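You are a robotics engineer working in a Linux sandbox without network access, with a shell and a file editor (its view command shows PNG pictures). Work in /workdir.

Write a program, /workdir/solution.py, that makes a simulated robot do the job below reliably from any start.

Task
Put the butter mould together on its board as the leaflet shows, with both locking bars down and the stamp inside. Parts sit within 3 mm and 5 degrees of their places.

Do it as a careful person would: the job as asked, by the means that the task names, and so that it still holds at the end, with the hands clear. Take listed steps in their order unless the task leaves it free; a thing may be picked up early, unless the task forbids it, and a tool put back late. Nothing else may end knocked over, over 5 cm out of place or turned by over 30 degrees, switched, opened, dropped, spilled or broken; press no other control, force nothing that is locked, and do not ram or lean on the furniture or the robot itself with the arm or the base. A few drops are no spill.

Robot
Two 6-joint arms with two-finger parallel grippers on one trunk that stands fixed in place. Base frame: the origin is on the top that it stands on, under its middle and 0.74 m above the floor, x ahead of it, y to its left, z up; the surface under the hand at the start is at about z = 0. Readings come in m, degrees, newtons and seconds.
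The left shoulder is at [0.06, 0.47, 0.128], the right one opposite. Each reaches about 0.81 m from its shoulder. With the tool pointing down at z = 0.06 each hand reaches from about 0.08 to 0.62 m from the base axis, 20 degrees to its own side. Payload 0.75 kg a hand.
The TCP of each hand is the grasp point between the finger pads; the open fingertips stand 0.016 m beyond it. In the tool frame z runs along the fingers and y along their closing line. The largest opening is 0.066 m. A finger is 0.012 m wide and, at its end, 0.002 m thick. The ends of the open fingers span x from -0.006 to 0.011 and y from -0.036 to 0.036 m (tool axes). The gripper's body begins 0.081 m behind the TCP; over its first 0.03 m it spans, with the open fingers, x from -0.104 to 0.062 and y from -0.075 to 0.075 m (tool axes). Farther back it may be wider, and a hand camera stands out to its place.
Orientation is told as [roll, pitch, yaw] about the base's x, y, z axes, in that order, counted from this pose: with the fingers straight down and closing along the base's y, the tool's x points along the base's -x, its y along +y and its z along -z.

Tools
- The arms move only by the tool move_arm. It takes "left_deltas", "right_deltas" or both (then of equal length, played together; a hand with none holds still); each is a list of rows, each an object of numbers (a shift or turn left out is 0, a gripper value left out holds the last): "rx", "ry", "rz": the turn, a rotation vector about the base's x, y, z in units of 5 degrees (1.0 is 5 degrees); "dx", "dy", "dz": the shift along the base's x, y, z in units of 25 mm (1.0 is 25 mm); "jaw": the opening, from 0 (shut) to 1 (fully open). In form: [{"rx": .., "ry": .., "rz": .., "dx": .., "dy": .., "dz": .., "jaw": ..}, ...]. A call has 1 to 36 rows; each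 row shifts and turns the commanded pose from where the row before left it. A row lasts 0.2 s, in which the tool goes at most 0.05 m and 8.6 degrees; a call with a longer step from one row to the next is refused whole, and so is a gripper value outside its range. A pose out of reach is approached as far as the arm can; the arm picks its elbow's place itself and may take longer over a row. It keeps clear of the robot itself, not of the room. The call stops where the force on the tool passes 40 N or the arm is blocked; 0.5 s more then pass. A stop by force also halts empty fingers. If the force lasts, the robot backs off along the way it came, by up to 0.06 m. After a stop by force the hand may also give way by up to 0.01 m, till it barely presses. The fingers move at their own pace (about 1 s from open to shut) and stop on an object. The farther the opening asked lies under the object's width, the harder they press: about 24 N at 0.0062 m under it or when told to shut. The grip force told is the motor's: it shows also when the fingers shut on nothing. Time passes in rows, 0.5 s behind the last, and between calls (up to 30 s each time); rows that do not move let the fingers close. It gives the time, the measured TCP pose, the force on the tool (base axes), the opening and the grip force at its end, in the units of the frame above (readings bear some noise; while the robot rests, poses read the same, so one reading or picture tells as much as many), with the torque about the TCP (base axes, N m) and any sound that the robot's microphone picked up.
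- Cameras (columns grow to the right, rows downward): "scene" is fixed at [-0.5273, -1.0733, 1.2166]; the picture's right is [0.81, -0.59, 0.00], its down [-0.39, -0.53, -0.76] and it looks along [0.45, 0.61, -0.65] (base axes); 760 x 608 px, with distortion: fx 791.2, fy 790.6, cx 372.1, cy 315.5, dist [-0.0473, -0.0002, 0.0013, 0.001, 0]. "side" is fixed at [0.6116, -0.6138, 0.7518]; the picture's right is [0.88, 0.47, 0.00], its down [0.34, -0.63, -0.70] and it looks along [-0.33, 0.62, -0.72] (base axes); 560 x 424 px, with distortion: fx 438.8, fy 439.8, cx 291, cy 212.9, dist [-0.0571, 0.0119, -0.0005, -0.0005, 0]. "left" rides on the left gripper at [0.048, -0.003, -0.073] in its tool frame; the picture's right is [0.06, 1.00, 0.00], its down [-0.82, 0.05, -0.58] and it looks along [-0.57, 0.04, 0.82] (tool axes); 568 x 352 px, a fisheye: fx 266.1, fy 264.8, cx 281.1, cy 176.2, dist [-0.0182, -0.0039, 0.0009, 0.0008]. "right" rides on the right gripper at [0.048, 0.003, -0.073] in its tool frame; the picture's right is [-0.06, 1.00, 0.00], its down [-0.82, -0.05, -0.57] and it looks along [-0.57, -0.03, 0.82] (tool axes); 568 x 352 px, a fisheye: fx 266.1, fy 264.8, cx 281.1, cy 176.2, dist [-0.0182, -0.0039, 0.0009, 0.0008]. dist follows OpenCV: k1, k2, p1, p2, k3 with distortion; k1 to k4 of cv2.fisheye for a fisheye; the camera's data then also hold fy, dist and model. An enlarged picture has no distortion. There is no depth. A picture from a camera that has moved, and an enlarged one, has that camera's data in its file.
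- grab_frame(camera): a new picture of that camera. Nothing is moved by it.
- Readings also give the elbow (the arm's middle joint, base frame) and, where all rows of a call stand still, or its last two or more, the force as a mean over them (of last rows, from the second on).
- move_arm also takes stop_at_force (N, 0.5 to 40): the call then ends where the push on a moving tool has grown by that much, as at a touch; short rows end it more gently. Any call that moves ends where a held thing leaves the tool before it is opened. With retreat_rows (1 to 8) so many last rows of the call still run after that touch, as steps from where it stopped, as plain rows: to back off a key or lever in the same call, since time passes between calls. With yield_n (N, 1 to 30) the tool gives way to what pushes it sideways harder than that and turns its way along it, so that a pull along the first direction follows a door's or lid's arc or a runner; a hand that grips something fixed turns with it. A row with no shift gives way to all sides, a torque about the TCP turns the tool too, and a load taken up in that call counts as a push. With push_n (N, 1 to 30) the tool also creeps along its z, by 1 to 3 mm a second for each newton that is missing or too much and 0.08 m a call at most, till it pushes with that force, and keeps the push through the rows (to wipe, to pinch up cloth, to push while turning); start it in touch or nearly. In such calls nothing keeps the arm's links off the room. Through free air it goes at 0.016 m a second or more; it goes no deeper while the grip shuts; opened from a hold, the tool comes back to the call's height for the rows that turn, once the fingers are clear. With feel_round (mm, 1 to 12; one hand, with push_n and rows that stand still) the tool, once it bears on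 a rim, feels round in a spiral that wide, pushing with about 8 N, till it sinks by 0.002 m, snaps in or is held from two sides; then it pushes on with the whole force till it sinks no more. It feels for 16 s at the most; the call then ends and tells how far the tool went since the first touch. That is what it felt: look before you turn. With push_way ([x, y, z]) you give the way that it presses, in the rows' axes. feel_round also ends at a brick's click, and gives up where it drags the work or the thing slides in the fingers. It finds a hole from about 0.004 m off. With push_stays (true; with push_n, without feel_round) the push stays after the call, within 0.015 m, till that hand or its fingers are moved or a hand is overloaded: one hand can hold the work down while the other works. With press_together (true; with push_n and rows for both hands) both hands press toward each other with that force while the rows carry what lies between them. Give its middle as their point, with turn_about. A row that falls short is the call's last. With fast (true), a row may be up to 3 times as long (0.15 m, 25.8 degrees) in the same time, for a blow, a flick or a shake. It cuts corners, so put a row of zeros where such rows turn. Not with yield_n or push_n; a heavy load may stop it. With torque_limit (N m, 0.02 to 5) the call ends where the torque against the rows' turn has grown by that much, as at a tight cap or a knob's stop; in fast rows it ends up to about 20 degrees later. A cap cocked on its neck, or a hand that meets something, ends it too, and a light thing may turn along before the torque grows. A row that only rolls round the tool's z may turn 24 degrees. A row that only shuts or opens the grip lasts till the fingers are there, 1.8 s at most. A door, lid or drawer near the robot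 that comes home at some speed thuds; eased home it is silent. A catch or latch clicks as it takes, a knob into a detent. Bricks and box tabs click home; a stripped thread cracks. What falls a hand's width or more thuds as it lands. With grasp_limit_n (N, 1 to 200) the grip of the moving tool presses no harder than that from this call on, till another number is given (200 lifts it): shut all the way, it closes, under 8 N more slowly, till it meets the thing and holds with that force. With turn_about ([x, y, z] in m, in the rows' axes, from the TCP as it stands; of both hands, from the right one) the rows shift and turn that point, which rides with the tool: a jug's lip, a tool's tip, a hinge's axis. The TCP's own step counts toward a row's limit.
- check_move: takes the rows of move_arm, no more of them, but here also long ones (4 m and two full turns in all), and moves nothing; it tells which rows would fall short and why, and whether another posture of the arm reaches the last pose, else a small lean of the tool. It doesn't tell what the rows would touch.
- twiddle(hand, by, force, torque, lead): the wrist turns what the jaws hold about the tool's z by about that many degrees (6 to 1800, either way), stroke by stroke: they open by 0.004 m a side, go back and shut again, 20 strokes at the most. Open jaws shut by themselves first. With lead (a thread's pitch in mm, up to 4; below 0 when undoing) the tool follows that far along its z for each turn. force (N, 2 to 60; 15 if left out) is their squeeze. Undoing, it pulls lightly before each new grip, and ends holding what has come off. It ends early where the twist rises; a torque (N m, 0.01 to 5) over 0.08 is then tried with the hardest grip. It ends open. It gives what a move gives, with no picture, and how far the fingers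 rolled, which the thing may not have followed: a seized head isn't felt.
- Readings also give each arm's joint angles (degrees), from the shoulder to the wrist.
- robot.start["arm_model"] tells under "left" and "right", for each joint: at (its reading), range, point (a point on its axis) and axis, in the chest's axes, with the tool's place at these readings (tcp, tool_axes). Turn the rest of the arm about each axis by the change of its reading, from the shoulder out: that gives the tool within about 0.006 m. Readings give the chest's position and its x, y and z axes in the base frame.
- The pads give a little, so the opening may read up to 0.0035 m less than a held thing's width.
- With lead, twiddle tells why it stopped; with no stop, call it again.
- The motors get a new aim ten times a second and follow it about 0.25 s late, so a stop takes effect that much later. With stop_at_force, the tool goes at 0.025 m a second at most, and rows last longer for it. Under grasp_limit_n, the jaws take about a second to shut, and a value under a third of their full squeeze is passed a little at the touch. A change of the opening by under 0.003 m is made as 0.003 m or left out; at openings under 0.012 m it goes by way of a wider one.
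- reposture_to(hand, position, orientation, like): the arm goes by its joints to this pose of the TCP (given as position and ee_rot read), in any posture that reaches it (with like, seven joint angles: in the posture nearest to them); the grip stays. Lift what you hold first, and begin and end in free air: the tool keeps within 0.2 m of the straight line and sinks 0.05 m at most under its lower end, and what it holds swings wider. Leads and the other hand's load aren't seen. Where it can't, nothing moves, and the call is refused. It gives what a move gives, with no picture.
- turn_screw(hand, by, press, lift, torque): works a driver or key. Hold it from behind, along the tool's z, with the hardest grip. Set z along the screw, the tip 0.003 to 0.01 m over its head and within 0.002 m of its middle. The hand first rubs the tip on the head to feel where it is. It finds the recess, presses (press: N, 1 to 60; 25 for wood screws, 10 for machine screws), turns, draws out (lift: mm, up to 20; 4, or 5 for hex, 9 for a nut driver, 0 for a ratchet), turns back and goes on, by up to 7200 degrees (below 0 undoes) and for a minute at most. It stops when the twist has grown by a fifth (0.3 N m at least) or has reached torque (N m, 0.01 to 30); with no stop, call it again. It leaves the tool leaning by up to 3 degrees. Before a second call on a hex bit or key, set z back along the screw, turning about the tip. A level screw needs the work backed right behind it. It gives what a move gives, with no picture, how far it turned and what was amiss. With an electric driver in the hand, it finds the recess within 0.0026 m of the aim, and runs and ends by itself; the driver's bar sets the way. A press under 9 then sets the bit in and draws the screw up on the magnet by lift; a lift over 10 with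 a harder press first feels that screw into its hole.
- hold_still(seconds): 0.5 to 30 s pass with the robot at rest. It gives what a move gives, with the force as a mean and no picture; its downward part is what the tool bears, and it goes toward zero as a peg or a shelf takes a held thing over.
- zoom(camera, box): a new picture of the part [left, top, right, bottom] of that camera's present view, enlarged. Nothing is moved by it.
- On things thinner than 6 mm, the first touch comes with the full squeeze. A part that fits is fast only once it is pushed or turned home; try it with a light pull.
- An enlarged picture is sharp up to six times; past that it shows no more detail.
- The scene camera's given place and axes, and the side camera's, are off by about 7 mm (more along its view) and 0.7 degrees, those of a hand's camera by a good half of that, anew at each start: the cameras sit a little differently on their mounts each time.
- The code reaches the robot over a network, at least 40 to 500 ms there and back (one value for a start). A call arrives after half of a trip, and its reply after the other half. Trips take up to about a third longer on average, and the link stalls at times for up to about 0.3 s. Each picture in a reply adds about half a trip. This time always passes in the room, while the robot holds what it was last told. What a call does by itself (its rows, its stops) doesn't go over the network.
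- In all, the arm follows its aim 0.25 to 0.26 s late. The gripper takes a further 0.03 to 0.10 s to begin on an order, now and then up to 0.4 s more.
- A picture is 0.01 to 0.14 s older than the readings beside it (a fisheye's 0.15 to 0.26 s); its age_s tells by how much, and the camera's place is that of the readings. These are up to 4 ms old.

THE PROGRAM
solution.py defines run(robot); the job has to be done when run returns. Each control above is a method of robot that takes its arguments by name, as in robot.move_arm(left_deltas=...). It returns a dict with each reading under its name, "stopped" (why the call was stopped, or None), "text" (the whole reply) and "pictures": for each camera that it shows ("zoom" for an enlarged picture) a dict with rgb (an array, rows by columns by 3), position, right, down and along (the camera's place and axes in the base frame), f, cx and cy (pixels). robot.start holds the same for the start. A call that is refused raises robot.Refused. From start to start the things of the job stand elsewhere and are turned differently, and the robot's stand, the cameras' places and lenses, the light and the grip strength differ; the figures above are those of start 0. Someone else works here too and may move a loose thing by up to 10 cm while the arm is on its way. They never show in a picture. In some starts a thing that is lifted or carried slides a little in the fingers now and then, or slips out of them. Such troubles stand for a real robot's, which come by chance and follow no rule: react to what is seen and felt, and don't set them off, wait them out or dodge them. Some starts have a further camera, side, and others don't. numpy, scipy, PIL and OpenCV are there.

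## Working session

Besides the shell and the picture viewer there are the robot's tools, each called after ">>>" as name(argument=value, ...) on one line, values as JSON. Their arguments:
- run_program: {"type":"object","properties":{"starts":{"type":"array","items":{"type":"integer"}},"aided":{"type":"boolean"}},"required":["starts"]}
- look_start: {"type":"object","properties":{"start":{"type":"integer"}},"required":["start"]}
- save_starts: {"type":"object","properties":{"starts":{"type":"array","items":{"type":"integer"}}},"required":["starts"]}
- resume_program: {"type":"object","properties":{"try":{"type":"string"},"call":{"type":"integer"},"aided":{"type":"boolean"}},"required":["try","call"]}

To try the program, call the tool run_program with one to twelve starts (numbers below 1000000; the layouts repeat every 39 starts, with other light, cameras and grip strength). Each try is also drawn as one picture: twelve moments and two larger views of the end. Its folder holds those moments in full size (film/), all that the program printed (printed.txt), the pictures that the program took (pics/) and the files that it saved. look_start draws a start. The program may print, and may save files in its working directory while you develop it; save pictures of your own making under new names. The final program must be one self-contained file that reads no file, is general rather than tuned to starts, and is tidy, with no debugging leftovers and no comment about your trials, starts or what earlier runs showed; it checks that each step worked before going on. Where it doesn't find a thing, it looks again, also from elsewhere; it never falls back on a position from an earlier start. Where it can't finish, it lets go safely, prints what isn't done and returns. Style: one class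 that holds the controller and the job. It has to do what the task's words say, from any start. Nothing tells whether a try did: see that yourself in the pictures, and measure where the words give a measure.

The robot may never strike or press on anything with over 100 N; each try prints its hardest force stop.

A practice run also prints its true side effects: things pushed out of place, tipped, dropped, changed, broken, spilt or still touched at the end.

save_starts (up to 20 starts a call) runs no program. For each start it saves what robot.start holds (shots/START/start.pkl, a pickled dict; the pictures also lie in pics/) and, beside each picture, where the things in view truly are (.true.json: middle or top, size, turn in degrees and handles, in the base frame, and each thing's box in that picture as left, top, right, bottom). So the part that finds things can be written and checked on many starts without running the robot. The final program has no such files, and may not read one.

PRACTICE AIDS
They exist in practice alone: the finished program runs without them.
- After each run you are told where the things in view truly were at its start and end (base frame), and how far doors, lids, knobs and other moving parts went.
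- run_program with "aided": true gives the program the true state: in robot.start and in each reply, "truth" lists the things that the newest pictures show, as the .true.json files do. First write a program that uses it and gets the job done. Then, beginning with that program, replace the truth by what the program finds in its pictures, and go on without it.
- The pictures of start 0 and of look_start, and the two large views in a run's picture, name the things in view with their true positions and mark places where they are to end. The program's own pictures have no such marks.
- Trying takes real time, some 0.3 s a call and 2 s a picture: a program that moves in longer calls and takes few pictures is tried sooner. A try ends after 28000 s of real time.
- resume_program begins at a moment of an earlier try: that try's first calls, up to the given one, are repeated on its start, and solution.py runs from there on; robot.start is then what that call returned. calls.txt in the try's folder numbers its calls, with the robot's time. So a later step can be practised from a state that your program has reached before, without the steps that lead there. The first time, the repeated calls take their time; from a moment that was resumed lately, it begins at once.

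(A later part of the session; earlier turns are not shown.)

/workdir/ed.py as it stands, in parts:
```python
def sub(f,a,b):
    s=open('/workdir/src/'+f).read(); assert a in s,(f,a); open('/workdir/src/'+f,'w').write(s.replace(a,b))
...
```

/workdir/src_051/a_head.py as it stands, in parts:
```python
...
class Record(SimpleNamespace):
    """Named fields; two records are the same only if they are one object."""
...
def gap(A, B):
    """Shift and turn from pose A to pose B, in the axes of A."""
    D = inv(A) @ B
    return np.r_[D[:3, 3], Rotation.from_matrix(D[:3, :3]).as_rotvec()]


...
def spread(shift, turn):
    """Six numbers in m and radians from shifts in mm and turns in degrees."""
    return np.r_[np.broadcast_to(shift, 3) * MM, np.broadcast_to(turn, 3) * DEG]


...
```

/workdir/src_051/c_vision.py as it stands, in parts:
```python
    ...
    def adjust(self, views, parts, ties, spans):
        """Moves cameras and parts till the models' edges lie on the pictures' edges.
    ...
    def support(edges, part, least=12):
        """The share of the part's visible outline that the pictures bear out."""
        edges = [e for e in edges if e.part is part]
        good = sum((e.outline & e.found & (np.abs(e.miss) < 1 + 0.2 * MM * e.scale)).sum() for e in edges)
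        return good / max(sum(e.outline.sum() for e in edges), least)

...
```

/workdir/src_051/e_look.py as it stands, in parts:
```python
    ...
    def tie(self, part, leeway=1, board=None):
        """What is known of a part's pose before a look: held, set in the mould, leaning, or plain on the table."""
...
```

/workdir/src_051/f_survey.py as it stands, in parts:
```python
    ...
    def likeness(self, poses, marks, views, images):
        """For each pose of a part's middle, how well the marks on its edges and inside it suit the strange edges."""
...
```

```bash
cd /workdir; cat src/f_survey.py
```

```text
    # ---- Finding the parts ----

    def cover(self, view, parts, margin=0):
        """The pixels that the parts take up, grown or shrunk by a margin in pixels."""
        mask = np.zeros(view.wood.shape, np.uint8)
        for part in parts:
            for low, high in self.models[part.kind].hull:
                uv, local = self.project(view, carry(part.T, box_points(low, high, 30 * MM)))
                if (local[:, 2] > 0.02).any():
                    cv2.fillConvexPoly(mask, cv2.convexHull(np.round(uv[local[:, 2] > 0.02]).astype(np.int32)), 1)
        return (cv2.dilate if margin > 0 else cv2.erode)(mask, np.ones((2 * abs(margin) + 1,) * 2)) > 0

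    def values_at(self, view, image, points):
        uv, local = self.project(view, points)
        return sample(image.astype(np.float32), uv) * (local[..., 2] > 0.02)

    def from_above(self, view, image, height):
        """A picture's values at the cells of the map, at a height over the table."""
        return self.values_at(view, image, lattice(MAP_X, MAP_Y, [height])).reshape(len(MAP_X), -1)

    @staticmethod
    def rectangles(evidence, length, width, least):
        """The poses, the best first, at which a rectangle of the map is filled and its surroundings are not."""
        half = int(np.hypot(length, width) / 2 / CELL) + 4
        offsets = lattice(*[np.arange(-half, half + 1) * CELL] * 2, [0])
        yaws = np.linspace(0, np.pi, int(length / CELL), endpoint=False)
        scores = []
        for yaw in yaws:
            beyond = (np.abs(carry(upright(0, 0, 0, -yaw), offsets)[:, :2]) - [length / 2, width / 2]).max(1) / CELL
            inside, ring = np.clip(-beyond, 0, 1), np.clip(1.5 - np.abs(beyond - 2), 0, 1)
            kernel = inside / inside.sum() - ring / ring.sum()
            scores.append(cv2.filter2D(evidence, -1, kernel.reshape(2 * half + 1, -1)))
        score, turn = np.max(scores, axis=0), np.argmax(scores, axis=0)
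        peaks = np.argwhere((score > least) & (score == cv2.dilate(score, np.ones((9, 9)))))
        peaks = sorted(map(tuple, peaks), key=lambda peak: -score[peak])
        return [upright(MAP_X[i], MAP_Y[j], 0, yaws[turn[i, j]]) for i, j in peaks[:4]]

    def patches(self, view, size):
        """Poses on the table at which a box would fill a patch of wood that nothing known explains."""
        image = 1.0 * (view.wood & ~self.cover(view, self.parts)) - view.table
        evidence = np.min([self.from_above(view, image, share * size[2]) for share in (0.1, 0.35, 0.65, 0.9)], axis=0)
        return self.rectangles(np.minimum(evidence, 2 * self.table - 1), size[0], size[1], 0.9)

    def guesses(self, view, part):
        """Poses on the table that a lost part may have. One that was seen before may have fallen over since."""
        model = self.models[part.kind]
        turns = [upright(0, 0, 0, turn) for turn in (0, np.pi)[:1 + (part.kind == "side")]]
        spots = self.patches(view, model.size)
        if part is self.board:
            return [max(T, T @ upright(0, 0, 0, np.pi), key=lambda way: way[:3, 0] @ part.T[:3, 0]) for T in spots]
        poses = [T @ turn for T in spots for turn in turns]
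        if part.T is None:
            return poses
        centres = [raised(T, model.size[2] / 2) for T in spots[:2]]
        centres += [raised(T, model.size[1] / 2) for T in self.patches(view, model.size[[0, 2, 1]])[:2]]
        for centre, turn, sign in itertools.product(centres, turns, (-1, 1)):
            T = centre @ turn @ pose(turn=(sign * FALLEN[part.kind] * DEG, 0, 0)) @ pose(-model.middle)
            sight = centre[:3, 3] - view.eye.T[:3, 3]
            poses.append(pose(sight * (self.grounded(part.kind, T)[2, 3] - T[2, 3]) / sight[2]) @ T)
        return poses + [self.squared(part.kind, part.T)]

    def strange_edges(self, view):
        """A picture of the edges on wood that no known part explains, as doubled directions, and of the table."""
        slopes = [cv2.Sobel(view.tones, -1, *order) / 8 for order in ((1, 0), (0, 1))]
        way = ((slopes[0] + 1j * slopes[1]) ** 2).sum(2)
        wanted = cv2.dilate(np.uint8(view.wood), np.ones((5, 5))) * ~view.robot
        for e in self.edges_of([view], self.parts):
            uv = np.round(self.project(view, carry(e.part.T, e.point))[0]).astype(np.int32)
            cv2.polylines(wanted, np.split(uv, np.flatnonzero(np.diff(e.edge)) + 1), False, 0, 5)
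        sharp = cv2.morphologyEx(np.sqrt(np.abs(way)), cv2.MORPH_TOPHAT, np.ones((5, 5))) ** 2
        way = np.exp(1j * np.angle(way)) * wanted * sharp / (sharp + 9)
        return np.dstack([way.real, way.imag, view.table]).astype(np.float32)

    def likeness(self, poses, marks, views, images):
        """For each pose of a part's middle, how well the marks on its edges and inside it suit the strange edges."""
        total = -10.0 * (self.clearance(poses, self.obstacles(), marks.core) < 0)
        for view, image in zip(views, images):
            local = inv(view.eye.T) @ poses
            turn, shift = local[:, :3, :3].transpose(0, 2, 1), local[:, None, :3, 3]
            edge, inside = marks.point @ turn + shift, marks.inside @ turn + shift
            on, within = (sample(image, p[..., :2] / np.maximum(p[..., 2:], 1e-3) * view.f + view.centre)
                          for p in (edge, inside))
            sight = shift @ local[:, :3, :3] + marks.point
            seen = np.minimum((sight * marks.face1).sum(2), (sight * marks.face2).sum(2)) < 0
            normal = unit(np.cross(edge, marks.along @ turn)[..., :2]) @ [1, 1j]
            agreement = np.minimum((normal ** 2 * (on[..., :2] @ [1, -1j])).real, 1)
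            total += (seen * agreement).mean(1) - within[..., 2].mean(1)
        return total

    def swarm(self, model, seeds, count):
        """Random poses of a part's middle round the seeds, with any face down."""
        random = self.random
        seeds = random.choice(seeds, count) @ pose(model.middle)
        angles = random.normal(0, (20, 10, 40), (count, 3)) + random.integers(0, 4, (count, 3)) * [90, 0, 180]
        angles[:, 1] += 90 * (random.random(count) < 0.1)
        angles[:, 2] += np.arctan2(seeds[:, 1, 0], seeds[:, 0, 0]) / DEG
        places = seeds[:, :2, 3] + random.normal(size=(count, 2)) * random.uniform(0.02, 0.1, (count, 1))
        turns = Rotation.from_euler("xyz", angles * DEG).as_rotvec()
        return pose(np.c_[places, random.uniform(0.01, 0.1, count)], turns)

    def hunt(self, views, part, seeds):
        """Poses near the seeds at which a part explains strange edges, bred with one picture of each camera."""
        model, random = self.models[part.kind], self.random
        showing = [view for view in views if self.values_at(view, np.ones_like(view.wood), part.T[:3, 3] * [1, 1, 0])]
        views = {view.eye: view for view in random.permutation(showing or views)}.values()
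        sharp = [self.strange_edges(view) for view in views]
        chosen = random.choice(np.flatnonzero(model.convex), 50, replace=False)
        marks = Record(point=model.point[chosen] - model.middle, along=model.along[chosen],
                       face1=model.face1[chosen], face2=model.face2[chosen],
                       inside=random.uniform(-0.4, 0.4, (15, 3)) * model.size, core=model.core - model.middle)
        lever = np.hypot(model.size[[1, 0, 0]], model.size[[2, 2, 1]]) / 2
        poses = self.swarm(model, seeds, 10000)
        for blur, count in HUNT:
            widths = [np.clip(blur * MM * view.f / np.linalg.norm((part.T - view.eye.T)[:3, 3]), 1, 25)
                      for view in views]
            images = [cv2.GaussianBlur(image, (0, 0), w) * np.float32([w / 2, w / 2, 1])
                      for image, w in zip(sharp, widths)]
            scores = self.likeness(poses, marks, views, images)
            best = np.argsort(-scores)[:count]
            poses, scores = poses[best], scores[best]
            for _ in range(30):
                steps = random.normal(0, 1.2 * blur * MM, (count, 6)) * (random.random((count, 6)) < 0.4)
                brood = poses @ pose(steps[:, :3], steps[:, 3:] / lever)
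                trial = self.likeness(brood, marks, views, images)
                poses[trial > scores], scores = brood[trial > scores], np.maximum(trial, scores)
        return list(poses[np.argsort(-scores)[:4]] @ pose(-model.middle))

    def assess(self, views, group, T):
        """Fits a part, with those that it carries, to the pictures from a guess. Gives the pose with its quality."""
        model, last = self.models[group[0].kind], group[0].T
        group = [Record(kind=part.kind, seat=part.seat, T=T if part.seat is None else T @ part.seat) for part in group]
        edges = self.adjust(views, group, [self.tie(part, 10, group[0]) for part in group], (10, 7, 5, 3, 2, 2))
        pixels, T = [], group[0].T
        for view in views:
            known, ring = self.cover(view, self.parts, 1), self.cover(view, group, 4) & ~self.cover(view, group, 2)
            inner = self.cover(view, group, -2) & ~known & ~view.robot
            pixels.append(np.array([inner, ring, view.wood & ~known, view.table | known])[:, inner | ring])
        inner, ring, wood, ground = np.hstack(pixels)
        flaws = 0.8 * (share_of(~wood, inner) + share_of(wood, ring)) + (share_of(ground, ring) < 0.3)
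        flaws += self.clearance([T], self.obstacles(), model.core)[0] < 0
        flaws += not self.on_table([T], model.middle[None], 5)[0]
        if T[2, 2] < 0.999:
            flaws += 0.02 * (T[2, 2] < -0.7) + 0.3 * min(np.linalg.norm((T - last)[:2, 3]), 0.07)
        return Record(T=T, quality=self.support(edges, group[0], np.sort(model.size)[1:].sum() * 0.4 / MM) - flaws)

    def best_fit(self, views, group, poses):
        fits = [self.assess(views, group, T) for T in poses]
        return max(fits, key=lambda fit: fit.quality, default=Record(T=group[0].T, quality=-9))

    def search(self, views, group):
        """The best fit for a lost part. With several pictures, poses off the table are hunted for as well."""
        part = group[0]
        fits = [self.best_fit([view], group, self.guesses(view, part)) for view in views]
        if len(views) == 1:
            return fits[0]
        seeds = [fit.T for fit in fits if fit.quality > 0.3]
        if part.T is None or part is self.board:
            return self.best_fit(views, group, seeds)
        best = self.best_fit(views, group, seeds + [part.T])
        for _ in range(5):
            if best.quality < 0.9:
                found = self.hunt(views, part, seeds + [part.T] * (len(seeds) + 1))
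                best = self.best_fit(views, group, [best.T] + found)
        changes = [pose((shift * MM, 0, 0), (roll * DEG, 0, 0))
                   for shift, roll in ((0, 0), (-20, 0), (20, 0), (0, -8), (0, 8))]
        return self.best_fit(views, group, [T @ change for T in self.flips(part.kind, best.T) for change in changes])

    def discover(self, views, least):
        """Takes in the lost parts that the pictures show, the surest first."""
        while True:
            groups = [[part] + [other for other in self.lost if part is self.board and other.seat is not None]
                      for part in {part.kind: part for part in self.lost if part.seat is None}.values()]
            fits = [(self.search(views, group), group) for group in groups]
            fit, group = max(fits, key=lambda option: option[0].quality, default=(None, None))
            if not fit or fit.quality < least:
                return
            for part in group:
                part.T = fit.T if part.seat is None else fit.T @ part.seat
            self.parts, self.lost = self.parts + group, without(self.lost, group)

    def find_seated(self, view):
        """Takes in a part that was lost above its place and has dropped into it."""
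        for part in [part for part in self.lost if part.T is not None and self.board in self.parts]:
            for seat in self.free_seats(part.kind):
                trial = Record(kind=part.kind, T=self.board.T @ seat, seat=seat)
                if part in self.lost and (np.abs(gap(trial.T, part.T)) < spread((30, 30, 150), 45)).all():
                    if self.support(self.adjust([view], [trial], [self.tie(trial)], (3, 2)), trial, 30) > 0.85:
                        part.T, part.seat = trial.T, seat
                        self.parts, self.lost = self.parts + [part], without(self.lost, [part])

    def forget(self, part):
        """Counts a part as lost, and with the board all that it carries."""
        part.seat = None
        gone = [other for other in self.parts if other is part or part is self.board and other.seat is not None]
        self.parts, self.lost = without(self.parts, gone), self.lost + gone

    def drop_absent(self, view):
        """Forgets the parts in whose place the picture shows the table."""
        for part in without(self.parts, [arm.held for arm in self.arms]):
            inner = self.cover(view, [part], -2) & ~view.robot
            limit = 0.1 if part is self.board else 0.35
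            if part in self.parts and inner.sum() > 150 and share_of(view.table, inner) > limit:
                self.forget(part)

    def align(self, view, doubt):
        """Fits a camera to the parts that are known. Gives whether it shows enough of them."""
        eye, start, parts = view.eye, view.eye.T, without(self.parts, [arm.held for arm in self.arms])
        self.turn_eye(view, parts, 3 * np.hypot(doubt[3], doubt[0] / start[2, 3]))
        edges = self.adjust([view], parts, [(eye, None, start, doubt)], WIDE_SPANS)
        aligned = sum(e.outline.sum() * (self.support(edges, e.part) > 0.6) for e in edges) > 50
        if not aligned:
            eye.T = start
        return aligned

    def scan(self):
        """Takes a round of pictures with all cameras and searches them. Gives the views that could be placed."""
        missed = [part.T[:3, 3] * [1, 1, 0] for part in self.lost if part.T is not None and self.parts]
        close = [arm.eye for arm in self.arms if arm.eye.doubt[3] < 0.7 * DEG
                 and any(np.hypot(*(place - arm.tool[:3, 3])[:2]) < 0.15 for place in missed)]
        eyes = list(dict.fromkeys(close + self.fixed[:1] + [arm.eye for arm in self.arms] + self.fixed))
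        priors, known, views = [(eye, None, eye.T, eye.doubt) for eye in eyes], list(self.parts), []
        for eye in eyes:
            if eye in self.fixed:
                balls = [(place, 0.18) for place in missed[:2]] + [((0.22, y, 0), 0.4) for y in (0, -0.3, 0.3)]
                pictures = [self.snap_around(eye, *ball) for ball in balls]
            else:
                pictures = [self.snap(eye, shares) for shares in (WIDE, NEAR)]
            for view in filter(None, pictures):
                placed = any(other.eye is eye for other in views)
                placed = placed or self.align(view, eye.doubt + spread(0 if known else 15, 0))
                if placed or eye in close + self.fixed[:1]:
                    views.append(view)
                    self.drop_absent(view)
                    known = without(known, self.lost)
                    self.find_seated(view)
                    self.discover([view], 0.84)
                    ties = [self.tie(part, 1 if part in known else 30) for part in self.parts]
                    edges = self.adjust(views, self.parts, priors + ties, (5, 3, 2, 2))
        for part in without(self.parts, known + [self.board]):
            if part.seat is None and self.support(edges, part) < 0.9:
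                self.forget(part)
        self.discover(views, 0.7)
        for eye in self.fixed:
            if len(self.parts) > 3 and any(view.eye is eye for view in views):
                eye.doubt = spread(1, 0.05)
        for arm in self.arms:
            if any(view.eye is arm.eye for view in views):
                self.learn_bias(arm, arm.eye.T @ inv(arm.mount))
        return views

    def find_leaflet(self, views):
        """The leaflet stands on the part of the table where the cameras see paper and none sees the table."""
        table = np.max([self.from_above(view, view.table, 0) for view in views], axis=0) > 0.5
        paper = np.max([self.from_above(view, view.paper | view.wood, 0) for view in views], axis=0)
        outlines = cv2.findContours(table.astype(np.uint8), cv2.RETR_EXTERNAL, cv2.CHAIN_APPROX_SIMPLE)[0]
        outline = max(outlines, key=cv2.contourArea)
        within = cv2.fillConvexPoly(np.zeros(table.shape, np.uint8), cv2.convexHull(outline), 1)
        self.table = within.astype(np.float32)
        width, depth = LEAFLET_FOOT
        for T in self.rectangles(np.where(table, -1, paper * within).astype(np.float32), width, depth, 0.8)[:1]:
            back = np.sign(T[:2, 1] @ (T[:2, 3] - self.board.T[:2, 3]))
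            front = T @ upright(0, -back * depth / 2, 0, back * np.pi / 2)
            options = np.array([front @ upright(x * MM, y * MM, 0, yaw * DEG) for x, y, yaw in lattice(
                np.arange(-12, 13, 4), np.arange(-60, 61, 5), np.arange(-3, 4))])
            score = 0
            for margin, weight in ((-5 * MM, -2), (5 * MM, 1)):
                rim = np.r_[lattice([0], np.linspace(-0.48, 0.48, 10) * width, [-margin]),
                            lattice([0], [-width / 2 - margin, width / 2 + margin], np.linspace(0.01, 0.2, 8))]
                points = carry_each(options, carry(pose(turn=(0, LEAFLET_LEAN, 0)), rim))
                score += weight * sum(self.values_at(view, view.table, points).sum(1) for view in views)
            self.leaflet = options[score.argmax()]
            self.wall = upright(0, 0, 0, np.round(yaw_of(front) / (np.pi / 2)) * np.pi / 2)
            cells = lattice(MAP_X, MAP_Y, [0])[within.ravel() > 0]
            self.wall[:3, 3] = self.wall[:3, 0] * (cells @ self.wall[:3, 0]).max()

    def stations(self):
        """Places (arm, pose) to look from: over the spots where parts were lost, then round the table."""
        places = []
        for part in [part for part in self.lost if part.T is not None][:1]:
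            arm = min(self.arms, key=lambda arm: self.to_polar(arm, part.T)[1])
            bearing, distance = self.to_polar(arm, part.T)[:2]
            places += [(arm, bearing, np.clip(distance, 0.24, 0.5), roll) for roll in (0, 120 * DEG, -120 * DEG)]
        places += [(arm, -np.sign(arm.shoulder[1]) * bearing * DEG, 0.27, 0)
                   for bearing in (50, 85, 20, 115) for arm in self.arms]
        places = [(arm, self.from_polar(arm, [bearing, distance, 0.2, roll, 0, 0]))
                  for arm, bearing, distance, roll in places]
        return [(arm, goal) for arm, goal in places if self.stance(arm, [goal], self.obstacles(arm.held)) < 3]

    def survey(self):
        """Finds the lost parts and the leaflet, looking from more places as long as something is missing."""
        for step, (arm, goal) in enumerate([(None, None)] * 2 + self.stations()):
            for other in without(self.arms, [arm]) if step else []:
                self.park(other)
            if arm:
                self.travel(arm, goal)
            views = self.scan()
            if self.leaflet is None and self.board in self.parts:
                self.find_leaflet(views + [self.snap(self.fixed[0], WIDE)])
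            if not self.lost and (self.leaflet is not None or step):
                return
        raise RuntimeError("cannot find the " + " and the ".join(part.kind for part in self.lost))
```

```bash
cd /workdir; cat build.py; python3 - <<'E'
from ed import *
sub('f_survey.py','''                trial = self.likeness(brood, marks, views, images)
                poses[trial > scores], scores = brood[trial > scores], np.maximum(trial, scores)''','''                bred = self.likeness(brood, marks, views, images)
                poses[bred > scores], scores = brood[bred > scores], np.maximum(bred, scores)''')
sub('f_survey.py','''                trial = Record(kind=part.kind, T=self.board.T @ seat, seat=seat)
                if part in self.lost and (np.abs(gap(trial.T, part.T)) < spread((30, 30, 150), 45)).all():
                    if self.support(self.adjust([view], [trial], [self.tie(trial)], (3, 2)), trial, 30) > 0.85:
                        part.T, part.seat = trial.T, seat''','''                guess = Record(kind=part.kind, T=self.board.T @ seat, seat=seat)
                if part in self.lost and (np.abs(gap(guess.T, part.T)) < spread((30, 30, 150), 45)).all():
                    if self.support(self.adjust([view], [guess], [self.tie(guess)], (3, 2)), guess, 30) > 0.85:
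                        part.T, part.seat = guess.T, seat''')
E
tail -c 200 src/h_act.py | cat -A | tail -3
```

```text
import sys,glob,os
os.chdir('/workdir/src')
core=''.join(open(f).read() for f in sorted(glob.glob('[a-h]_*.py')))
a=sys.argv[1:]
if a and a[0]=='final':
    out=core+'\ndef run(robot):\n    MouldBuilder(robot).job()\n'
else:
    exp=[x for x in a if x.endswith('.py')]
    out=core+open('dev.py').read().replace('#EXP',open(exp[0]).read() if exp else '')+'CHEAT=%s\n'%('cheat' in a)+''.join(x+'\n' for x in a if '=' in x)
compile(out,'solution.py','exec')
open('/workdir/'+('lib.py' if 'lib' in a else 'solution.py'),'w').write(out)
            print(f"Giving up: {trouble}. Not in place: {', '.join(self.left_to_do())}.")$
        for arm in self.arms:$
            self.put_away(arm)$
```

```bash
cd /workdir; sed -i "s|core+'\\\\ndef run|core+'\\\\n\\\\ndef run|" build.py; python3 build.py final; tail -6 solution.py; grep -c -i "trial" solution.py; awk 'length>120' solution.py; diff sol_final_a.py solution.py; cp solution.py sol_final_b.py; md5sum solution.py; ls runs | grep -o 'start[0-9]*' | sed 's/start//' | sort -n | uniq | tail -15 | tr '\n' ' '
```

```text
        for arm in self.arms:
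            self.put_away(arm)


def run(robot):
    MouldBuilder(robot).job()
0
1002,1003c1002,1003
<                 trial = self.likeness(brood, marks, views, images)
<                 poses[trial > scores], scores = brood[trial > scores], np.maximum(trial, scores)
---
>                 bred = self.likeness(brood, marks, views, images)
>                 poses[bred > scores], scores = brood[bred > scores], np.maximum(bred, scores)
1063,1066c1063,1066
<                 trial = Record(kind=part.kind, T=self.board.T @ seat, seat=seat)
<                 if part in self.lost and (np.abs(gap(trial.T, part.T)) < spread((30, 30, 150), 45)).all():
<                     if self.support(self.adjust([view], [trial], [self.tie(trial)], (3, 2)), trial, 30) > 0.85:
<                         part.T, part.seat = trial.T, seat
---
>                 guess = Record(kind=part.kind, T=self.board.T @ seat, seat=seat)
>                 if part in self.lost and (np.abs(gap(guess.T, part.T)) < spread((30, 30, 150), 45)).all():
>                     if self.support(self.adjust([view], [guess], [self.tie(guess)], (3, 2)), guess, 30) > 0.85:
>                         part.T, part.seat = guess.T, seat
1603a1604
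> 
919cc3ff931c57a9141d01110d02203b  solution.py
367 371 373 374 379 382 389 390 395 396 397 400 401 406 412 
```

>>> run_program(starts=[507,508,509,510,511,512,513,514,515,516,517,518])

```text
start 507: the program ran to its end; ended at 545 s after 446 calls; force stops 0; side effects: none; picture: runs/052_start507/film.png
truly, at the start (base frame, m): mould board middle [0.281, 0.003, 0.011], turned -81.0 degrees; grooved mould side middle [0.234, 0.324, 0.03], turned 56.0 degrees; mould end middle [0.151, -0.191, 0.026], turned -87.0 degrees; notched locking bar middle [0.222, -0.381, 0.014], turned 51.0 degrees; grooved mould side middle [0.34, 0.3, 0.03], turned 87.0 degrees; mould end middle [0.284, -0.203, 0.026], turned -119.0 degrees; notched locking bar middle [0.402, -0.209, 0.014], turned -163.0 degrees; butter stamp middle [0.501, 0.357, 0.042], turned 171.0 degrees; mould leaflet middle [0.602, 0.041, 0.133], turned -85.0 degrees
truly, at the end (base frame, m): mould board middle [0.281, 0.002, 0.011], turned -81.0 degrees; grooved mould side middle [0.243, -0.003, 0.044], turned -82.0 degrees; mould end middle [0.289, -0.054, 0.048], turned -82.0 degrees; notched locking bar middle [0.293, -0.08, 0.07], turned 98.0 degrees; grooved mould side middle [0.318, 0.008, 0.044], turned 98.0 degrees; mould end middle [0.272, 0.057, 0.048], turned 98.0 degrees; notched locking bar middle [0.268, 0.084, 0.07], turned -82.0 degrees; butter stamp middle [0.281, 0.002, 0.064], turned 98.0 degrees
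Looking again: the bar is not where it was.
The mould is put together.

start 508: the program ran to its end; ended at 823 s after 582 calls; force stops 2, the hardest at 49 N; side effects: none; picture: runs/052_start508/film.png
truly, at the start (base frame, m): mould board middle [0.205, -0.047, 0.011], turned -23.0 degrees; grooved mould side middle [0.099, 0.241, 0.03], turned -49.0 degrees; mould end middle [0.191, -0.214, 0.026], turned -109.0 degrees; notched locking bar middle [0.355, -0.271, 0.014], turned -68.0 degrees; grooved mould side middle [0.396, 0.342, 0.03], turned 37.0 degrees; mould end middle [0.058, -0.24, 0.026], turned -133.0 degrees; notched locking bar middle [0.257, -0.372, 0.014], turned 74.0 degrees; butter stamp middle [0.392, 0.196, 0.042], turned 78.0 degrees; mould leaflet middle [0.57, -0.099, 0.133], turned -95.0 degrees
truly, at the end (base frame, m): mould board middle [0.205, -0.046, 0.011], turned -23.0 degrees; grooved mould side middle [0.19, -0.081, 0.044], turned -23.0 degrees; mould end middle [0.154, -0.025, 0.048], turned -23.0 degrees; notched locking bar middle [0.128, -0.014, 0.07], turned 157.0 degrees; grooved mould side middle [0.22, -0.011, 0.044], turned 157.0 degrees; mould end middle [0.257, -0.068, 0.048], turned 157.0 degrees; notched locking bar middle [0.281, -0.079, 0.07], turned 157.0 degrees; butter stamp middle [0.205, -0.046, 0.064], turned -23.0 degrees
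Looking again: the bar slipped out of the fingers.
Looking again: the bar is not where it was.
Looking again: stopped in row 3 (right hand): the force on the tool passed its limit at 46 N (the readings are from after the stop); the commanded pose is now the measured one.
Looking again: stopped in row 1 (right hand): the force on the tool passed its limit at 49 N (the readings are from after the stop); the commanded pose is now the measured one.
The mould is put together.

start 509: the program ran to its end; ended at 492 s after 393 calls; force stops 0; side effects: none; picture: runs/052_start509/film.png
truly, at the start (base frame, m): mould board middle [0.353, 0.009, 0.011], turned -8.0 degrees; grooved mould side middle [0.173, 0.325, 0.03], turned 67.0 degrees; mould end middle [0.161, -0.231, 0.026], turned -92.0 degrees; notched locking bar middle [0.251, -0.16, 0.014], turned -116.0 degrees; grooved mould side middle [0.35, 0.283, 0.03], turned 81.0 degrees; mould end middle [0.248, -0.289, 0.026], turned -94.0 degrees; notched locking bar middle [0.378, -0.338, 0.014], turned -98.0 degrees; butter stamp middle [0.463, 0.316, 0.042], turned -67.0 degrees; mould leaflet middle [0.611, -0.055, 0.133], turned -93.0 degrees
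truly, at the end (base frame, m): mould board middle [0.353, 0.009, 0.011], turned -8.0 degrees; grooved mould side middle [0.347, -0.029, 0.044], turned -8.0 degrees; mould end middle [0.408, 0.002, 0.048], turned -8.0 degrees; notched locking bar middle [0.435, -0.003, 0.07], turned -8.0 degrees; grooved mould side middle [0.358, 0.047, 0.044], turned 172.0 degrees; mould end middle [0.297, 0.018, 0.048], turned -8.0 degrees; notched locking bar middle [0.27, 0.021, 0.07], turned -8.0 degrees; butter stamp middle [0.352, 0.01, 0.064], turned 172.0 degrees
Looking again: the bar is not where it was.
The mould is put together.

start 510: the program ran to its end; ended at 463 s after 372 calls; force stops 0; side effects: none; picture: runs/052_start510/film.png
truly, at the start (base frame, m): mould board middle [0.171, -0.022, 0.011], turned -85.0 degrees; grooved mould side middle [0.32, 0.044, 0.03], turned 110.0 degrees; mould end middle [0.181, -0.192, 0.026], turned -96.0 degrees; notched locking bar middle [0.318, -0.255, 0.014], turned 108.0 degrees; grooved mould side middle [0.125, 0.252, 0.03], turned 55.0 degrees; mould end middle [0.042, -0.275, 0.026], turned -99.0 degrees; notched locking bar middle [0.035, -0.161, 0.014], turned -10.0 degrees; butter stamp middle [0.375, 0.344, 0.042], turned -53.0 degrees; mould leaflet middle [0.492, 0.039, 0.133], turned -92.0 degrees
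truly, at the end (base frame, m): mould board middle [0.171, -0.022, 0.011], turned -85.0 degrees; grooved mould side middle [0.209, -0.018, 0.044], turned 95.0 degrees; mould end middle [0.166, 0.034, 0.048], turned -84.0 degrees; notched locking bar middle [0.179, -0.104, 0.07], turned 96.0 degrees; grooved mould side middle [0.134, -0.025, 0.044], turned -85.0 degrees; mould end middle [0.176, -0.077, 0.048], turned 95.0 degrees; notched locking bar middle [0.163, 0.061, 0.07], turned -84.0 degrees; butter stamp middle [0.171, -0.022, 0.064], turned -84.0 degrees
The mould is put together.

start 511: the program ran to its end; ended at 475 s after 400 calls; force stops 0; side effects: none; picture: runs/052_start511/film.png
truly, at the start (base frame, m): mould board middle [0.221, -0.05, 0.011], turned -96.0 degrees; grooved mould side middle [0.099, 0.21, 0.03], turned 139.0 degrees; mould end middle [0.162, -0.253, 0.026], turned -115.0 degrees; notched locking bar middle [0.268, -0.313, 0.014], turned 4.0 degrees; grooved mould side middle [0.27, 0.211, 0.03], turned -87.0 degrees; mould end middle [0.076, -0.283, 0.026], turned -79.0 degrees; notched locking bar middle [0.404, -0.193, 0.014], turned 10.0 degrees; butter stamp middle [0.386, 0.149, 0.042], turned -120.0 degrees; mould leaflet middle [0.586, -0.013, 0.133], turned -89.0 degrees
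truly, at the end (base frame, m): mould board middle [0.22, -0.052, 0.011], turned -96.0 degrees; grooved mould side middle [0.257, -0.056, 0.044], turned 84.0 degrees; mould end middle [0.224, 0.004, 0.048], turned -96.0 degrees; notched locking bar middle [0.211, -0.136, 0.07], turned -96.0 degrees; grooved mould side middle [0.181, -0.049, 0.044], turned -96.0 degrees; mould end middle [0.213, -0.108, 0.048], turned -96.0 degrees; notched locking bar middle [0.228, 0.03, 0.07], turned -96.0 degrees; butter stamp middle [0.218, -0.053, 0.064], turned -96.0 degrees
Looking again: the stamp is not where it was.
The mould is put together.

start 512: the program ran to its end; ended at 863 s after 647 calls; force stops 0; side effects: none; picture: runs/052_start512/film.png
truly, at the start (base frame, m): mould board middle [0.38, -0.011, 0.011], turned 58.0 degrees; grooved mould side middle [0.163, -0.029, 0.03], turned -67.0 degrees; mould end middle [0.134, -0.189, 0.026], turned -90.0 degrees; notched locking bar middle [0.469, -0.242, 0.014], turned -152.0 degrees; grooved mould side middle [0.383, 0.379, 0.03], turned 15.0 degrees; mould end middle [0.36, -0.257, 0.026], turned -96.0 degrees; notched locking bar middle [0.319, -0.366, 0.014], turned -88.0 degrees; butter stamp middle [0.346, 0.216, 0.042], turned 74.0 degrees; mould leaflet middle [0.619, 0.024, 0.133], turned -90.0 degrees
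truly, at the end (base frame, m): mould board middle [0.381, -0.011, 0.011], turned 58.0 degrees; grooved mould side middle [0.348, 0.009, 0.044], turned -122.0 degrees; mould end middle [0.41, 0.037, 0.048], turned -122.0 degrees; notched locking bar middle [0.425, 0.059, 0.07], turned 58.0 degrees; grooved mould side middle [0.413, -0.031, 0.044], turned 58.0 degrees; mould end middle [0.351, -0.059, 0.048], turned -122.0 degrees; notched locking bar middle [0.337, -0.082, 0.07], turned -122.0 degrees; butter stamp middle [0.381, -0.011, 0.064], turned 58.0 degrees
Looking again: the end slipped out of the fingers.
The mould is put together.

start 513: the program ran to its end; ended at 849 s after 578 calls; force stops 0; side effects: none; picture: runs/052_start513/film.png
truly, at the start (base frame, m): mould board middle [0.182, 0.068, 0.011], turned -70.0 degrees; grooved mould side middle [0.427, 0.003, 0.03], turned -60.0 degrees; mould end middle [0.165, -0.199, 0.026], turned -121.0 degrees; notched locking bar middle [0.251, -0.38, 0.014], turned 117.0 degrees; grooved mould side middle [0.131, 0.284, 0.03], turned 7.0 degrees; mould end middle [0.256, -0.218, 0.026], turned -63.0 degrees; notched locking bar middle [0.33, -0.232, 0.014], turned -169.0 degrees; butter stamp middle [0.388, 0.257, 0.042], turned -135.0 degrees; mould leaflet middle [0.613, 0.035, 0.133], turned -94.0 degrees
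truly, at the end (base frame, m): mould board middle [0.18, 0.073, 0.011], turned -70.0 degrees; grooved mould side middle [0.216, 0.087, 0.044], turned 110.0 degrees; mould end middle [0.161, 0.127, 0.048], turned -70.0 degrees; notched locking bar middle [0.208, -0.004, 0.07], turned 110.0 degrees; grooved mould side middle [0.144, 0.061, 0.044], turned -70.0 degrees; mould end middle [0.2, 0.021, 0.048], turned -70.0 degrees; notched locking bar middle [0.152, 0.152, 0.07], turned 110.0 degrees; butter stamp middle [0.179, 0.075, 0.064], turned 109.0 degrees
Looking again: the bar is not where it was.
The mould is put together.

start 514: the program ran to its end; ended at 896 s after 628 calls; force stops 0; side effects: none; picture: runs/052_start514/film.png
truly, at the start (base frame, m): mould board middle [0.162, 0.08, 0.011], turned -89.0 degrees; grooved mould side middle [-0.127, 0.076, 0.03], turned 54.0 degrees; mould end middle [0.045, -0.119, 0.026], turned -65.0 degrees; notched locking bar middle [0.225, -0.379, 0.014], turned 25.0 degrees; grooved mould side middle [0.279, 0.2, 0.03], turned -83.0 degrees; mould end middle [-0.044, -0.269, 0.026], turned -77.0 degrees; notched locking bar middle [0.193, -0.148, 0.014], turned 16.0 degrees; butter stamp middle [0.009, 0.218, 0.042], turned -102.0 degrees; mould leaflet middle [0.439, -0.018, 0.133], turned -89.0 degrees
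truly, at the end (base frame, m): mould board middle [0.161, 0.081, 0.011], turned -89.0 degrees; grooved mould side middle [0.199, 0.082, 0.044], turned 91.0 degrees; mould end middle [0.159, 0.138, 0.048], turned 91.0 degrees; notched locking bar middle [0.159, 0.165, 0.07], turned 91.0 degrees; grooved mould side middle [0.122, 0.081, 0.044], turned -89.0 degrees; mould end middle [0.161, 0.025, 0.048], turned 91.0 degrees; notched locking bar middle [0.162, -0.001, 0.07], turned -89.0 degrees; butter stamp middle [0.16, 0.083, 0.064], turned -89.0 degrees
Looking again: the end slipped out of the fingers.
Looking again: the bar is not where it was.
Looking again: the bar slipped out of the fingers.
The mould is put together.

start 515: the program ran to its end; ended at 540 s after 440 calls; force stops 0; side effects: none; picture: runs/052_start515/film.png
truly, at the start (base frame, m): mould board middle [0.28, -0.034, 0.011], turned -83.0 degrees; grooved mould side middle [0.246, 0.2, 0.03], turned -156.0 degrees; mould end middle [0.337, -0.226, 0.026], turned -78.0 degrees; notched locking bar middle [0.485, -0.201, 0.014], turned 1.0 degrees; grooved mould side middle [0.424, 0.401, 0.03], turned 33.0 degrees; mould end middle [0.123, -0.248, 0.026], turned -81.0 degrees; notched locking bar middle [0.266, -0.369, 0.014], turned 43.0 degrees; butter stamp middle [0.448, -0.024, 0.042], turned -83.0 degrees; mould leaflet middle [0.636, -0.014, 0.133], turned -87.0 degrees
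truly, at the end (base frame, m): mould board middle [0.28, -0.033, 0.011], turned -83.0 degrees; grooved mould side middle [0.317, -0.028, 0.044], turned 97.0 degrees; mould end middle [0.286, -0.088, 0.048], turned -83.0 degrees; notched locking bar middle [0.29, -0.115, 0.07], turned -83.0 degrees; grooved mould side middle [0.242, -0.037, 0.044], turned -83.0 degrees; mould end middle [0.272, 0.024, 0.048], turned -83.0 degrees; notched locking bar middle [0.269, 0.05, 0.07], turned 97.0 degrees; butter stamp middle [0.28, -0.032, 0.064], turned -83.0 degrees
Looking again: the bar slipped out of the fingers.
Looking again: the bar is not where it was.
The mould is put together.

start 516: the program ran to its end; ended at 614 s after 485 calls; force stops 0; side effects: none; picture: runs/052_start516/film.png
truly, at the start (base frame, m): mould board middle [0.197, -0.077, 0.011], turned -81.0 degrees; grooved mould side middle [0.202, 0.234, 0.03], turned 101.0 degrees; mould end middle [0.165, -0.268, 0.026], turned -73.0 degrees; notched locking bar middle [0.355, -0.345, 0.014], turned -114.0 degrees; grooved mould side middle [0.365, 0.337, 0.03], turned -167.0 degrees; mould end middle [0.072, -0.276, 0.026], turned -99.0 degrees; notched locking bar middle [0.386, -0.152, 0.014], turned -36.0 degrees; butter stamp middle [0.377, 0.182, 0.042], turned -159.0 degrees; mould leaflet middle [0.591, -0.024, 0.133], turned -90.0 degrees
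truly, at the end (base frame, m): mould board middle [0.197, -0.079, 0.011], turned -81.0 degrees; grooved mould side middle [0.234, -0.073, 0.044], turned 99.0 degrees; mould end middle [0.206, -0.135, 0.048], turned -81.0 degrees; notched locking bar middle [0.184, 0.003, 0.07], turned -81.0 degrees; grooved mould side middle [0.159, -0.085, 0.044], turned -81.0 degrees; mould end middle [0.188, -0.024, 0.048], turned 99.0 degrees; notched locking bar middle [0.21, -0.161, 0.07], turned -81.0 degrees; butter stamp middle [0.197, -0.079, 0.064], turned -81.0 degrees
Looking again: the stamp slipped out of the fingers.
Looking again: the stamp slipped out of the fingers.
Looking again: the stamp slipped out of the fingers.
The mould is put together.

start 517: the program ran to its end; ended at 847 s after 664 calls; force stops 0; side effects: none; picture: runs/052_start517/film.png
truly, at the start (base frame, m): mould board middle [0.361, -0.025, 0.011], turned 84.0 degrees; grooved mould side middle [0.117, 0.227, 0.03], turned -132.0 degrees; mould end middle [0.203, -0.143, 0.026], turned -98.0 degrees; notched locking bar middle [0.144, 0.017, 0.014], turned 162.0 degrees; grooved mould side middle [0.281, 0.26, 0.03], turned 71.0 degrees; mould end middle [0.269, -0.252, 0.026], turned -79.0 degrees; notched locking bar middle [0.442, -0.27, 0.014], turned -85.0 degrees; butter stamp middle [0.479, 0.33, 0.042], turned -66.0 degrees; mould leaflet middle [0.564, 0.0, 0.133], turned -87.0 degrees
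truly, at the end (base frame, m): mould board middle [0.36, -0.022, 0.011], turned 84.0 degrees; grooved mould side middle [0.322, -0.018, 0.044], turned -96.0 degrees; mould end middle [0.365, 0.034, 0.048], turned -96.0 degrees; notched locking bar middle [0.369, 0.061, 0.07], turned 84.0 degrees; grooved mould side middle [0.398, -0.026, 0.044], turned 84.0 degrees; mould end middle [0.354, -0.078, 0.048], turned -96.0 degrees; notched locking bar middle [0.352, -0.104, 0.07], turned -96.0 degrees; butter stamp middle [0.36, -0.021, 0.064], turned -96.0 degrees
Looking again: the bar slipped out of the fingers.
Looking again: the bar slipped out of the fingers.
Looking again: the bar slipped out of the fingers.
Looking again: the stamp slipped out of the fingers.
Looking again: the stamp slipped out of the fingers.
The mould is put together.

start 518: the program ran to its end; ended at 870 s after 765 calls; force stops 0; side effects: none; picture: runs/052_start518/film.png
truly, at the start (base frame, m): mould board middle [0.293, 0.048, 0.011], turned -86.0 degrees; grooved mould side middle [0.37, 0.433, 0.03], turned 13.0 degrees; mould end middle [0.163, -0.197, 0.026], turned -84.0 degrees; notched locking bar middle [0.411, -0.082, 0.014], turned 14.0 degrees; grooved mould side middle [0.442, 0.164, 0.03], turned 67.0 degrees; mould end middle [0.286, -0.169, 0.026], turned -89.0 degrees; notched locking bar middle [0.337, -0.256, 0.014], turned 7.0 degrees; butter stamp middle [0.088, 0.285, 0.042], turned 102.0 degrees; mould leaflet middle [0.622, -0.013, 0.133], turned -89.0 degrees
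truly, at the end (base frame, m): mould board middle [0.291, 0.06, 0.011], turned -87.0 degrees; grooved mould side middle [0.253, 0.059, 0.044], turned -87.0 degrees; mould end middle [0.288, 0.117, 0.048], turned -87.0 degrees; notched locking bar middle [0.295, -0.022, 0.07], turned -87.0 degrees; grooved mould side middle [0.329, 0.063, 0.044], turned 93.0 degrees; mould end middle [0.294, 0.005, 0.048], turned -87.0 degrees; notched locking bar middle [0.287, 0.144, 0.07], turned 93.0 degrees; butter stamp middle [0.29, 0.063, 0.064], turned 93.0 degrees
Looking again: the side did not go into its place.
Looking again: the bar is not where it was.
Looking again: the bar slipped out of the fingers.
The mould is put together.
```

```bash
cd /workdir; ls runs/052_start508 | head; ls runs/052_start508/film; grep -n -i "stop" runs/052_start508/calls.txt | head; sed -n 1,6p runs/052_start508/calls.txt | cut -c1-250
```

```text
calls.txt
film
film.png
pics
printed.txt
solution.py
00_0s.png
01_53s.png
02_76s.png
03_111s.png
04_141s.png
05_203s.png
06_255s.png
07_352s.png
08_440s.png
09_612s.png
10_719s.png
11_823s.png
1 0.3 s zoom
2 0.8 s zoom
3 1.3 s zoom
4 1.7 s zoom
5 2.1 s zoom
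6 14.6 s zoom
```

View /workdir/runs/052_start508/film.png

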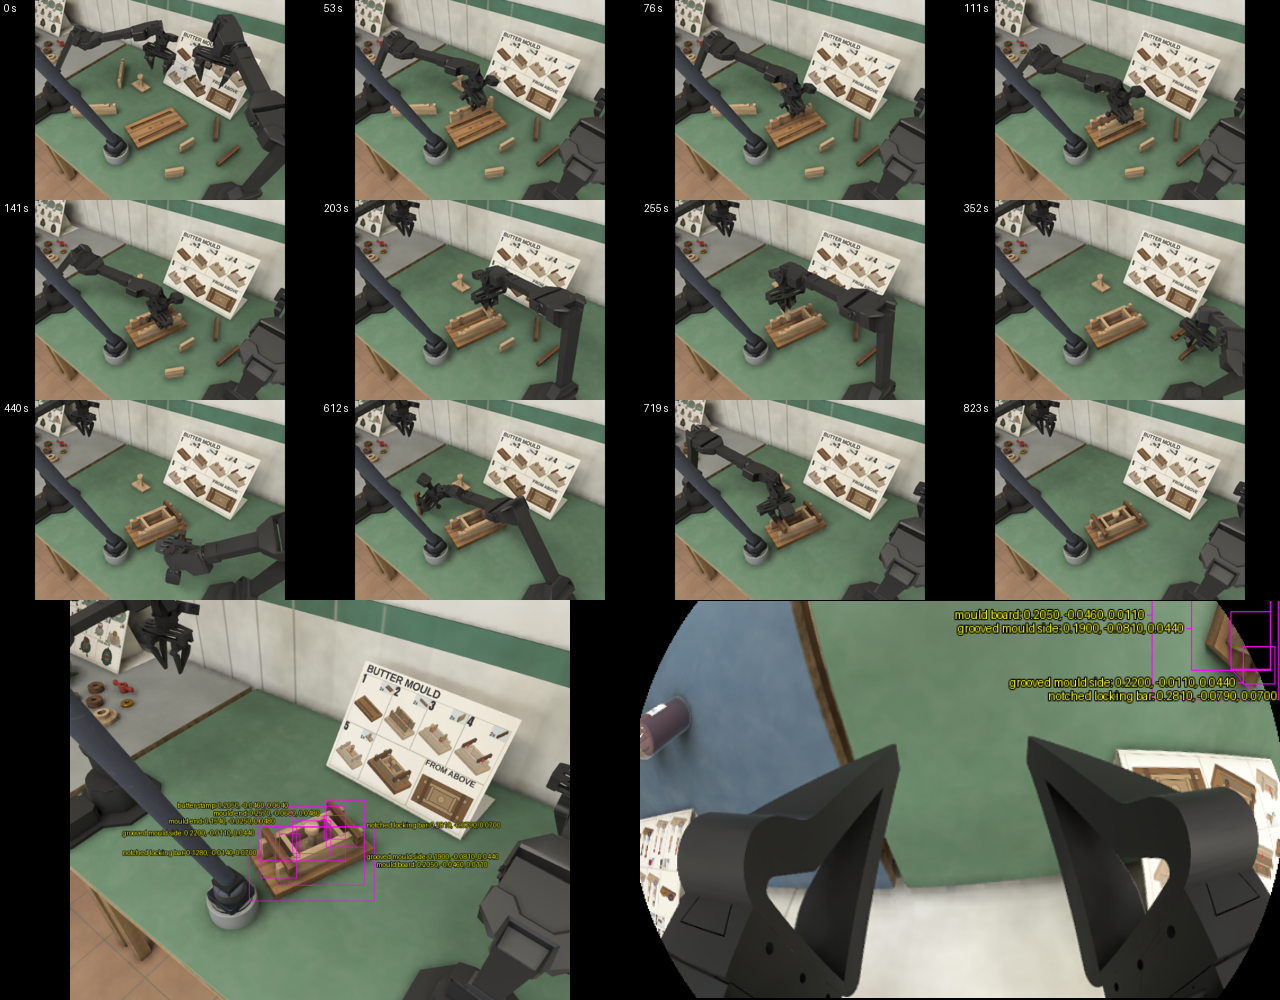

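```bash
cd /workdir; awk '$2>=400 && $2<=625' runs/052_start508/calls.txt | awk '{printf "%s:%s:%s ", $1,$2,substr($4,1,1)} END{print ""}'; ls runs/052_start508/pics | wc -l; ls runs/052_start508/pics | sed -n '1,12p;400,410p' | tr '\n' ' '; cat runs/052_start508/pics/$(ls runs/052_start508/pics | grep zoom.json | sed -n 100p)
```

```text
296:400.8:c 297:407.0:m 298:407.3:z 299:407.7:z 300:409.9:m 301:411.2:m 302:411.5:z 303:413.2:m 304:413.5:z 305:413.9:z 306:415.9:m 307:417.2:m 308:418.6:m 309:420.0:m 310:421.4:m 311:423.2:m 312:425.1:m 313:425.4:z 314:425.8:z 315:426.3:c 316:434.3:m 317:439.7:m 318:439.9:z 319:440.4:z 320:441.1:z 321:441.5:z 322:444.1:m 323:445.4:m 324:446.8:m 325:448.2:m 326:448.4:z 327:448.9:z 328:450.1:z 329:450.5:z 330:452.7:m 331:454.0:m 332:455.4:m 333:456.8:m 334:458.1:m 335:459.9:m 336:462.1:m 337:462.4:z 338:462.8:z 339:466.1:m 340:466.4:z 341:466.8:z 342:468.5:z 343:468.9:z 344:469.3:z 345:469.7:z 346:472.4:z 347:472.8:z 348:474.8:z 349:475.2:z 350:475.5:z 351:476.0:z 352:487.1:c 353:494.1:m 354:494.3:z 355:494.7:z 356:496.8:m 357:497.1:z 358:498.9:m 359:499.2:z 360:499.6:z 361:501.6:m 362:503.0:m 363:504.4:m 364:505.7:m 365:506.9:m 366:511.5:m 367:511.8:z 368:512.2:z 369:513.8:z 370:514.2:z 371:514.6:z 372:515.0:z 373:517.3:z 374:517.7:z 375:519.4:z 376:519.8:z 377:520.2:z 378:520.7:z 379:531.1:c 380:537.9:m 381:538.2:z 382:538.5:z 383:540.8:m 384:541.1:z 385:542.9:m 386:543.1:z 387:543.5:z 388:545.5:m 389:546.9:m 390:548.2:m 391:549.6:m 392:551.0:m 393:552.0:m 394:556.6:m 395:556.9:z 396:557.3:z 397:558.5:z 398:558.9:z 399:559.3:z 400:559.7:z 401:561.3:z 402:561.7:z 403:563.1:z 404:563.6:z 405:564.0:z 406:564.3:z 407:575.9:c 408:580.3:m 409:580.6:z 410:581.0:z 411:583.3:m 412:583.5:z 413:585.3:m 414:585.5:z 415:586.0:z 416:588.0:m 417:589.8:m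 418:591.9:m 419:592.2:z 420:592.6:z 421:593.1:c 422:601.2:m 423:605.8:m 424:606.0:z 425:606.4:z 426:606.9:z 427:607.3:z 428:609.1:m 429:609.4:z 430:609.7:z 431:610.2:z 432:610.5:z 433:612.4:m 434:613.7:m 435:615.1:m 436:616.5:m 437:617.8:m 438:619.2:m 439:620.6:m 440:622.0:m 441:623.4:m 
472
000_left.json 000_left.png 000_right.json 000_right.png 000_scene.json 000_scene.png 000_side.json 000_side.png 001_zoom.json 001_zoom.png 002_zoom.json 002_zoom.png 516_zoom.png 518_zoom.json 518_zoom.png 519_zoom.json 519_zoom.png 520_zoom.json 520_zoom.png 521_zoom.json 521_zoom.png 532_zoom.json 532_zoom.png {"position": [-0.3021, -0.4226, 0.7704], "right": [0.6011, -0.7992, 0.0], "down": [-0.5545, -0.4171, -0.7201], "along": [0.5755, 0.4329, -0.6939], "f": 2343.1, "cx": 228.5, "cy": 173.1, "age_s": 0.121}
```

```bash
cd /workdir/runs/052_start508/pics; ls | grep -E '^(3[3-9][0-9]|4[01][0-9])_zoom.png' | tr '\n' ' '; echo; for n in 359 360 386 387 414 415; do echo $n $(cat ${n}_zoom.json 2>/dev/null); done
```

```text
332_zoom.png 333_zoom.png 336_zoom.png 337_zoom.png 340_zoom.png 343_zoom.png 344_zoom.png 352_zoom.png 353_zoom.png 358_zoom.png 359_zoom.png 360_zoom.png 361_zoom.png 366_zoom.png 367_zoom.png 368_zoom.png 369_zoom.png 377_zoom.png 378_zoom.png 381_zoom.png 382_zoom.png 383_zoom.png 384_zoom.png 385_zoom.png 386_zoom.png 387_zoom.png 388_zoom.png 389_zoom.png 390_zoom.png 391_zoom.png 392_zoom.png 396_zoom.png 397_zoom.png 399_zoom.png 401_zoom.png 402_zoom.png 409_zoom.png 410_zoom.png 411_zoom.png 412_zoom.png 413_zoom.png 414_zoom.png 415_zoom.png 416_zoom.png 417_zoom.png 418_zoom.png 419_zoom.png 
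359 {"position": [0.1081, -0.2262, 0.2008], "right": [0.3347, -0.9394, -0.0734], "down": [-0.892, -0.2907, -0.3463], "along": [0.304, 0.1814, -0.9353], "f": 132.4, "cx": 283.8, "cy": 283.8, "age_s": 0.197}
360 {"position": [-0.3021, -0.4226, 0.7704], "right": [0.6011, -0.7992, 0.0], "down": [-0.5545, -0.4171, -0.7201], "along": [0.5755, 0.4329, -0.6939], "f": 1989.3, "cx": 203.8, "cy": -98.2, "age_s": 0.111}
386 {"position": [-0.3021, -0.4226, 0.7704], "right": [0.6011, -0.7992, 0.0], "down": [-0.5545, -0.4171, -0.7201], "along": [0.5755, 0.4329, -0.6939], "f": 1056.7, "cx": 613.0, "cy": 339.7, "age_s": 0.112}
387 {"position": [0.2752, 0.4802, 0.3405], "right": [-0.1829, 0.9782, -0.098], "down": [0.815, 0.2067, 0.5413], "along": [0.5498, 0.0193, -0.8351], "f": 132.4, "cx": 283.8, "cy": 283.8, "age_s": 0.178}
414 {"position": [-0.3021, -0.4226, 0.7704], "right": [0.6011, -0.7992, 0.0], "down": [-0.5545, -0.4171, -0.7201], "along": [0.5755, 0.4329, -0.6939], "f": 1056.7, "cx": 613.0, "cy": 339.7, "age_s": 0.109}
415 {"position": [0.2752, 0.4802, 0.3405], "right": [-0.1829, 0.9782, -0.098], "down": [0.815, 0.2066, 0.5413], "along": [0.5498, 0.0192, -0.8351], "f": 132.4, "cx": 283.8, "cy": 283.8, "age_s": 0.163}
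```

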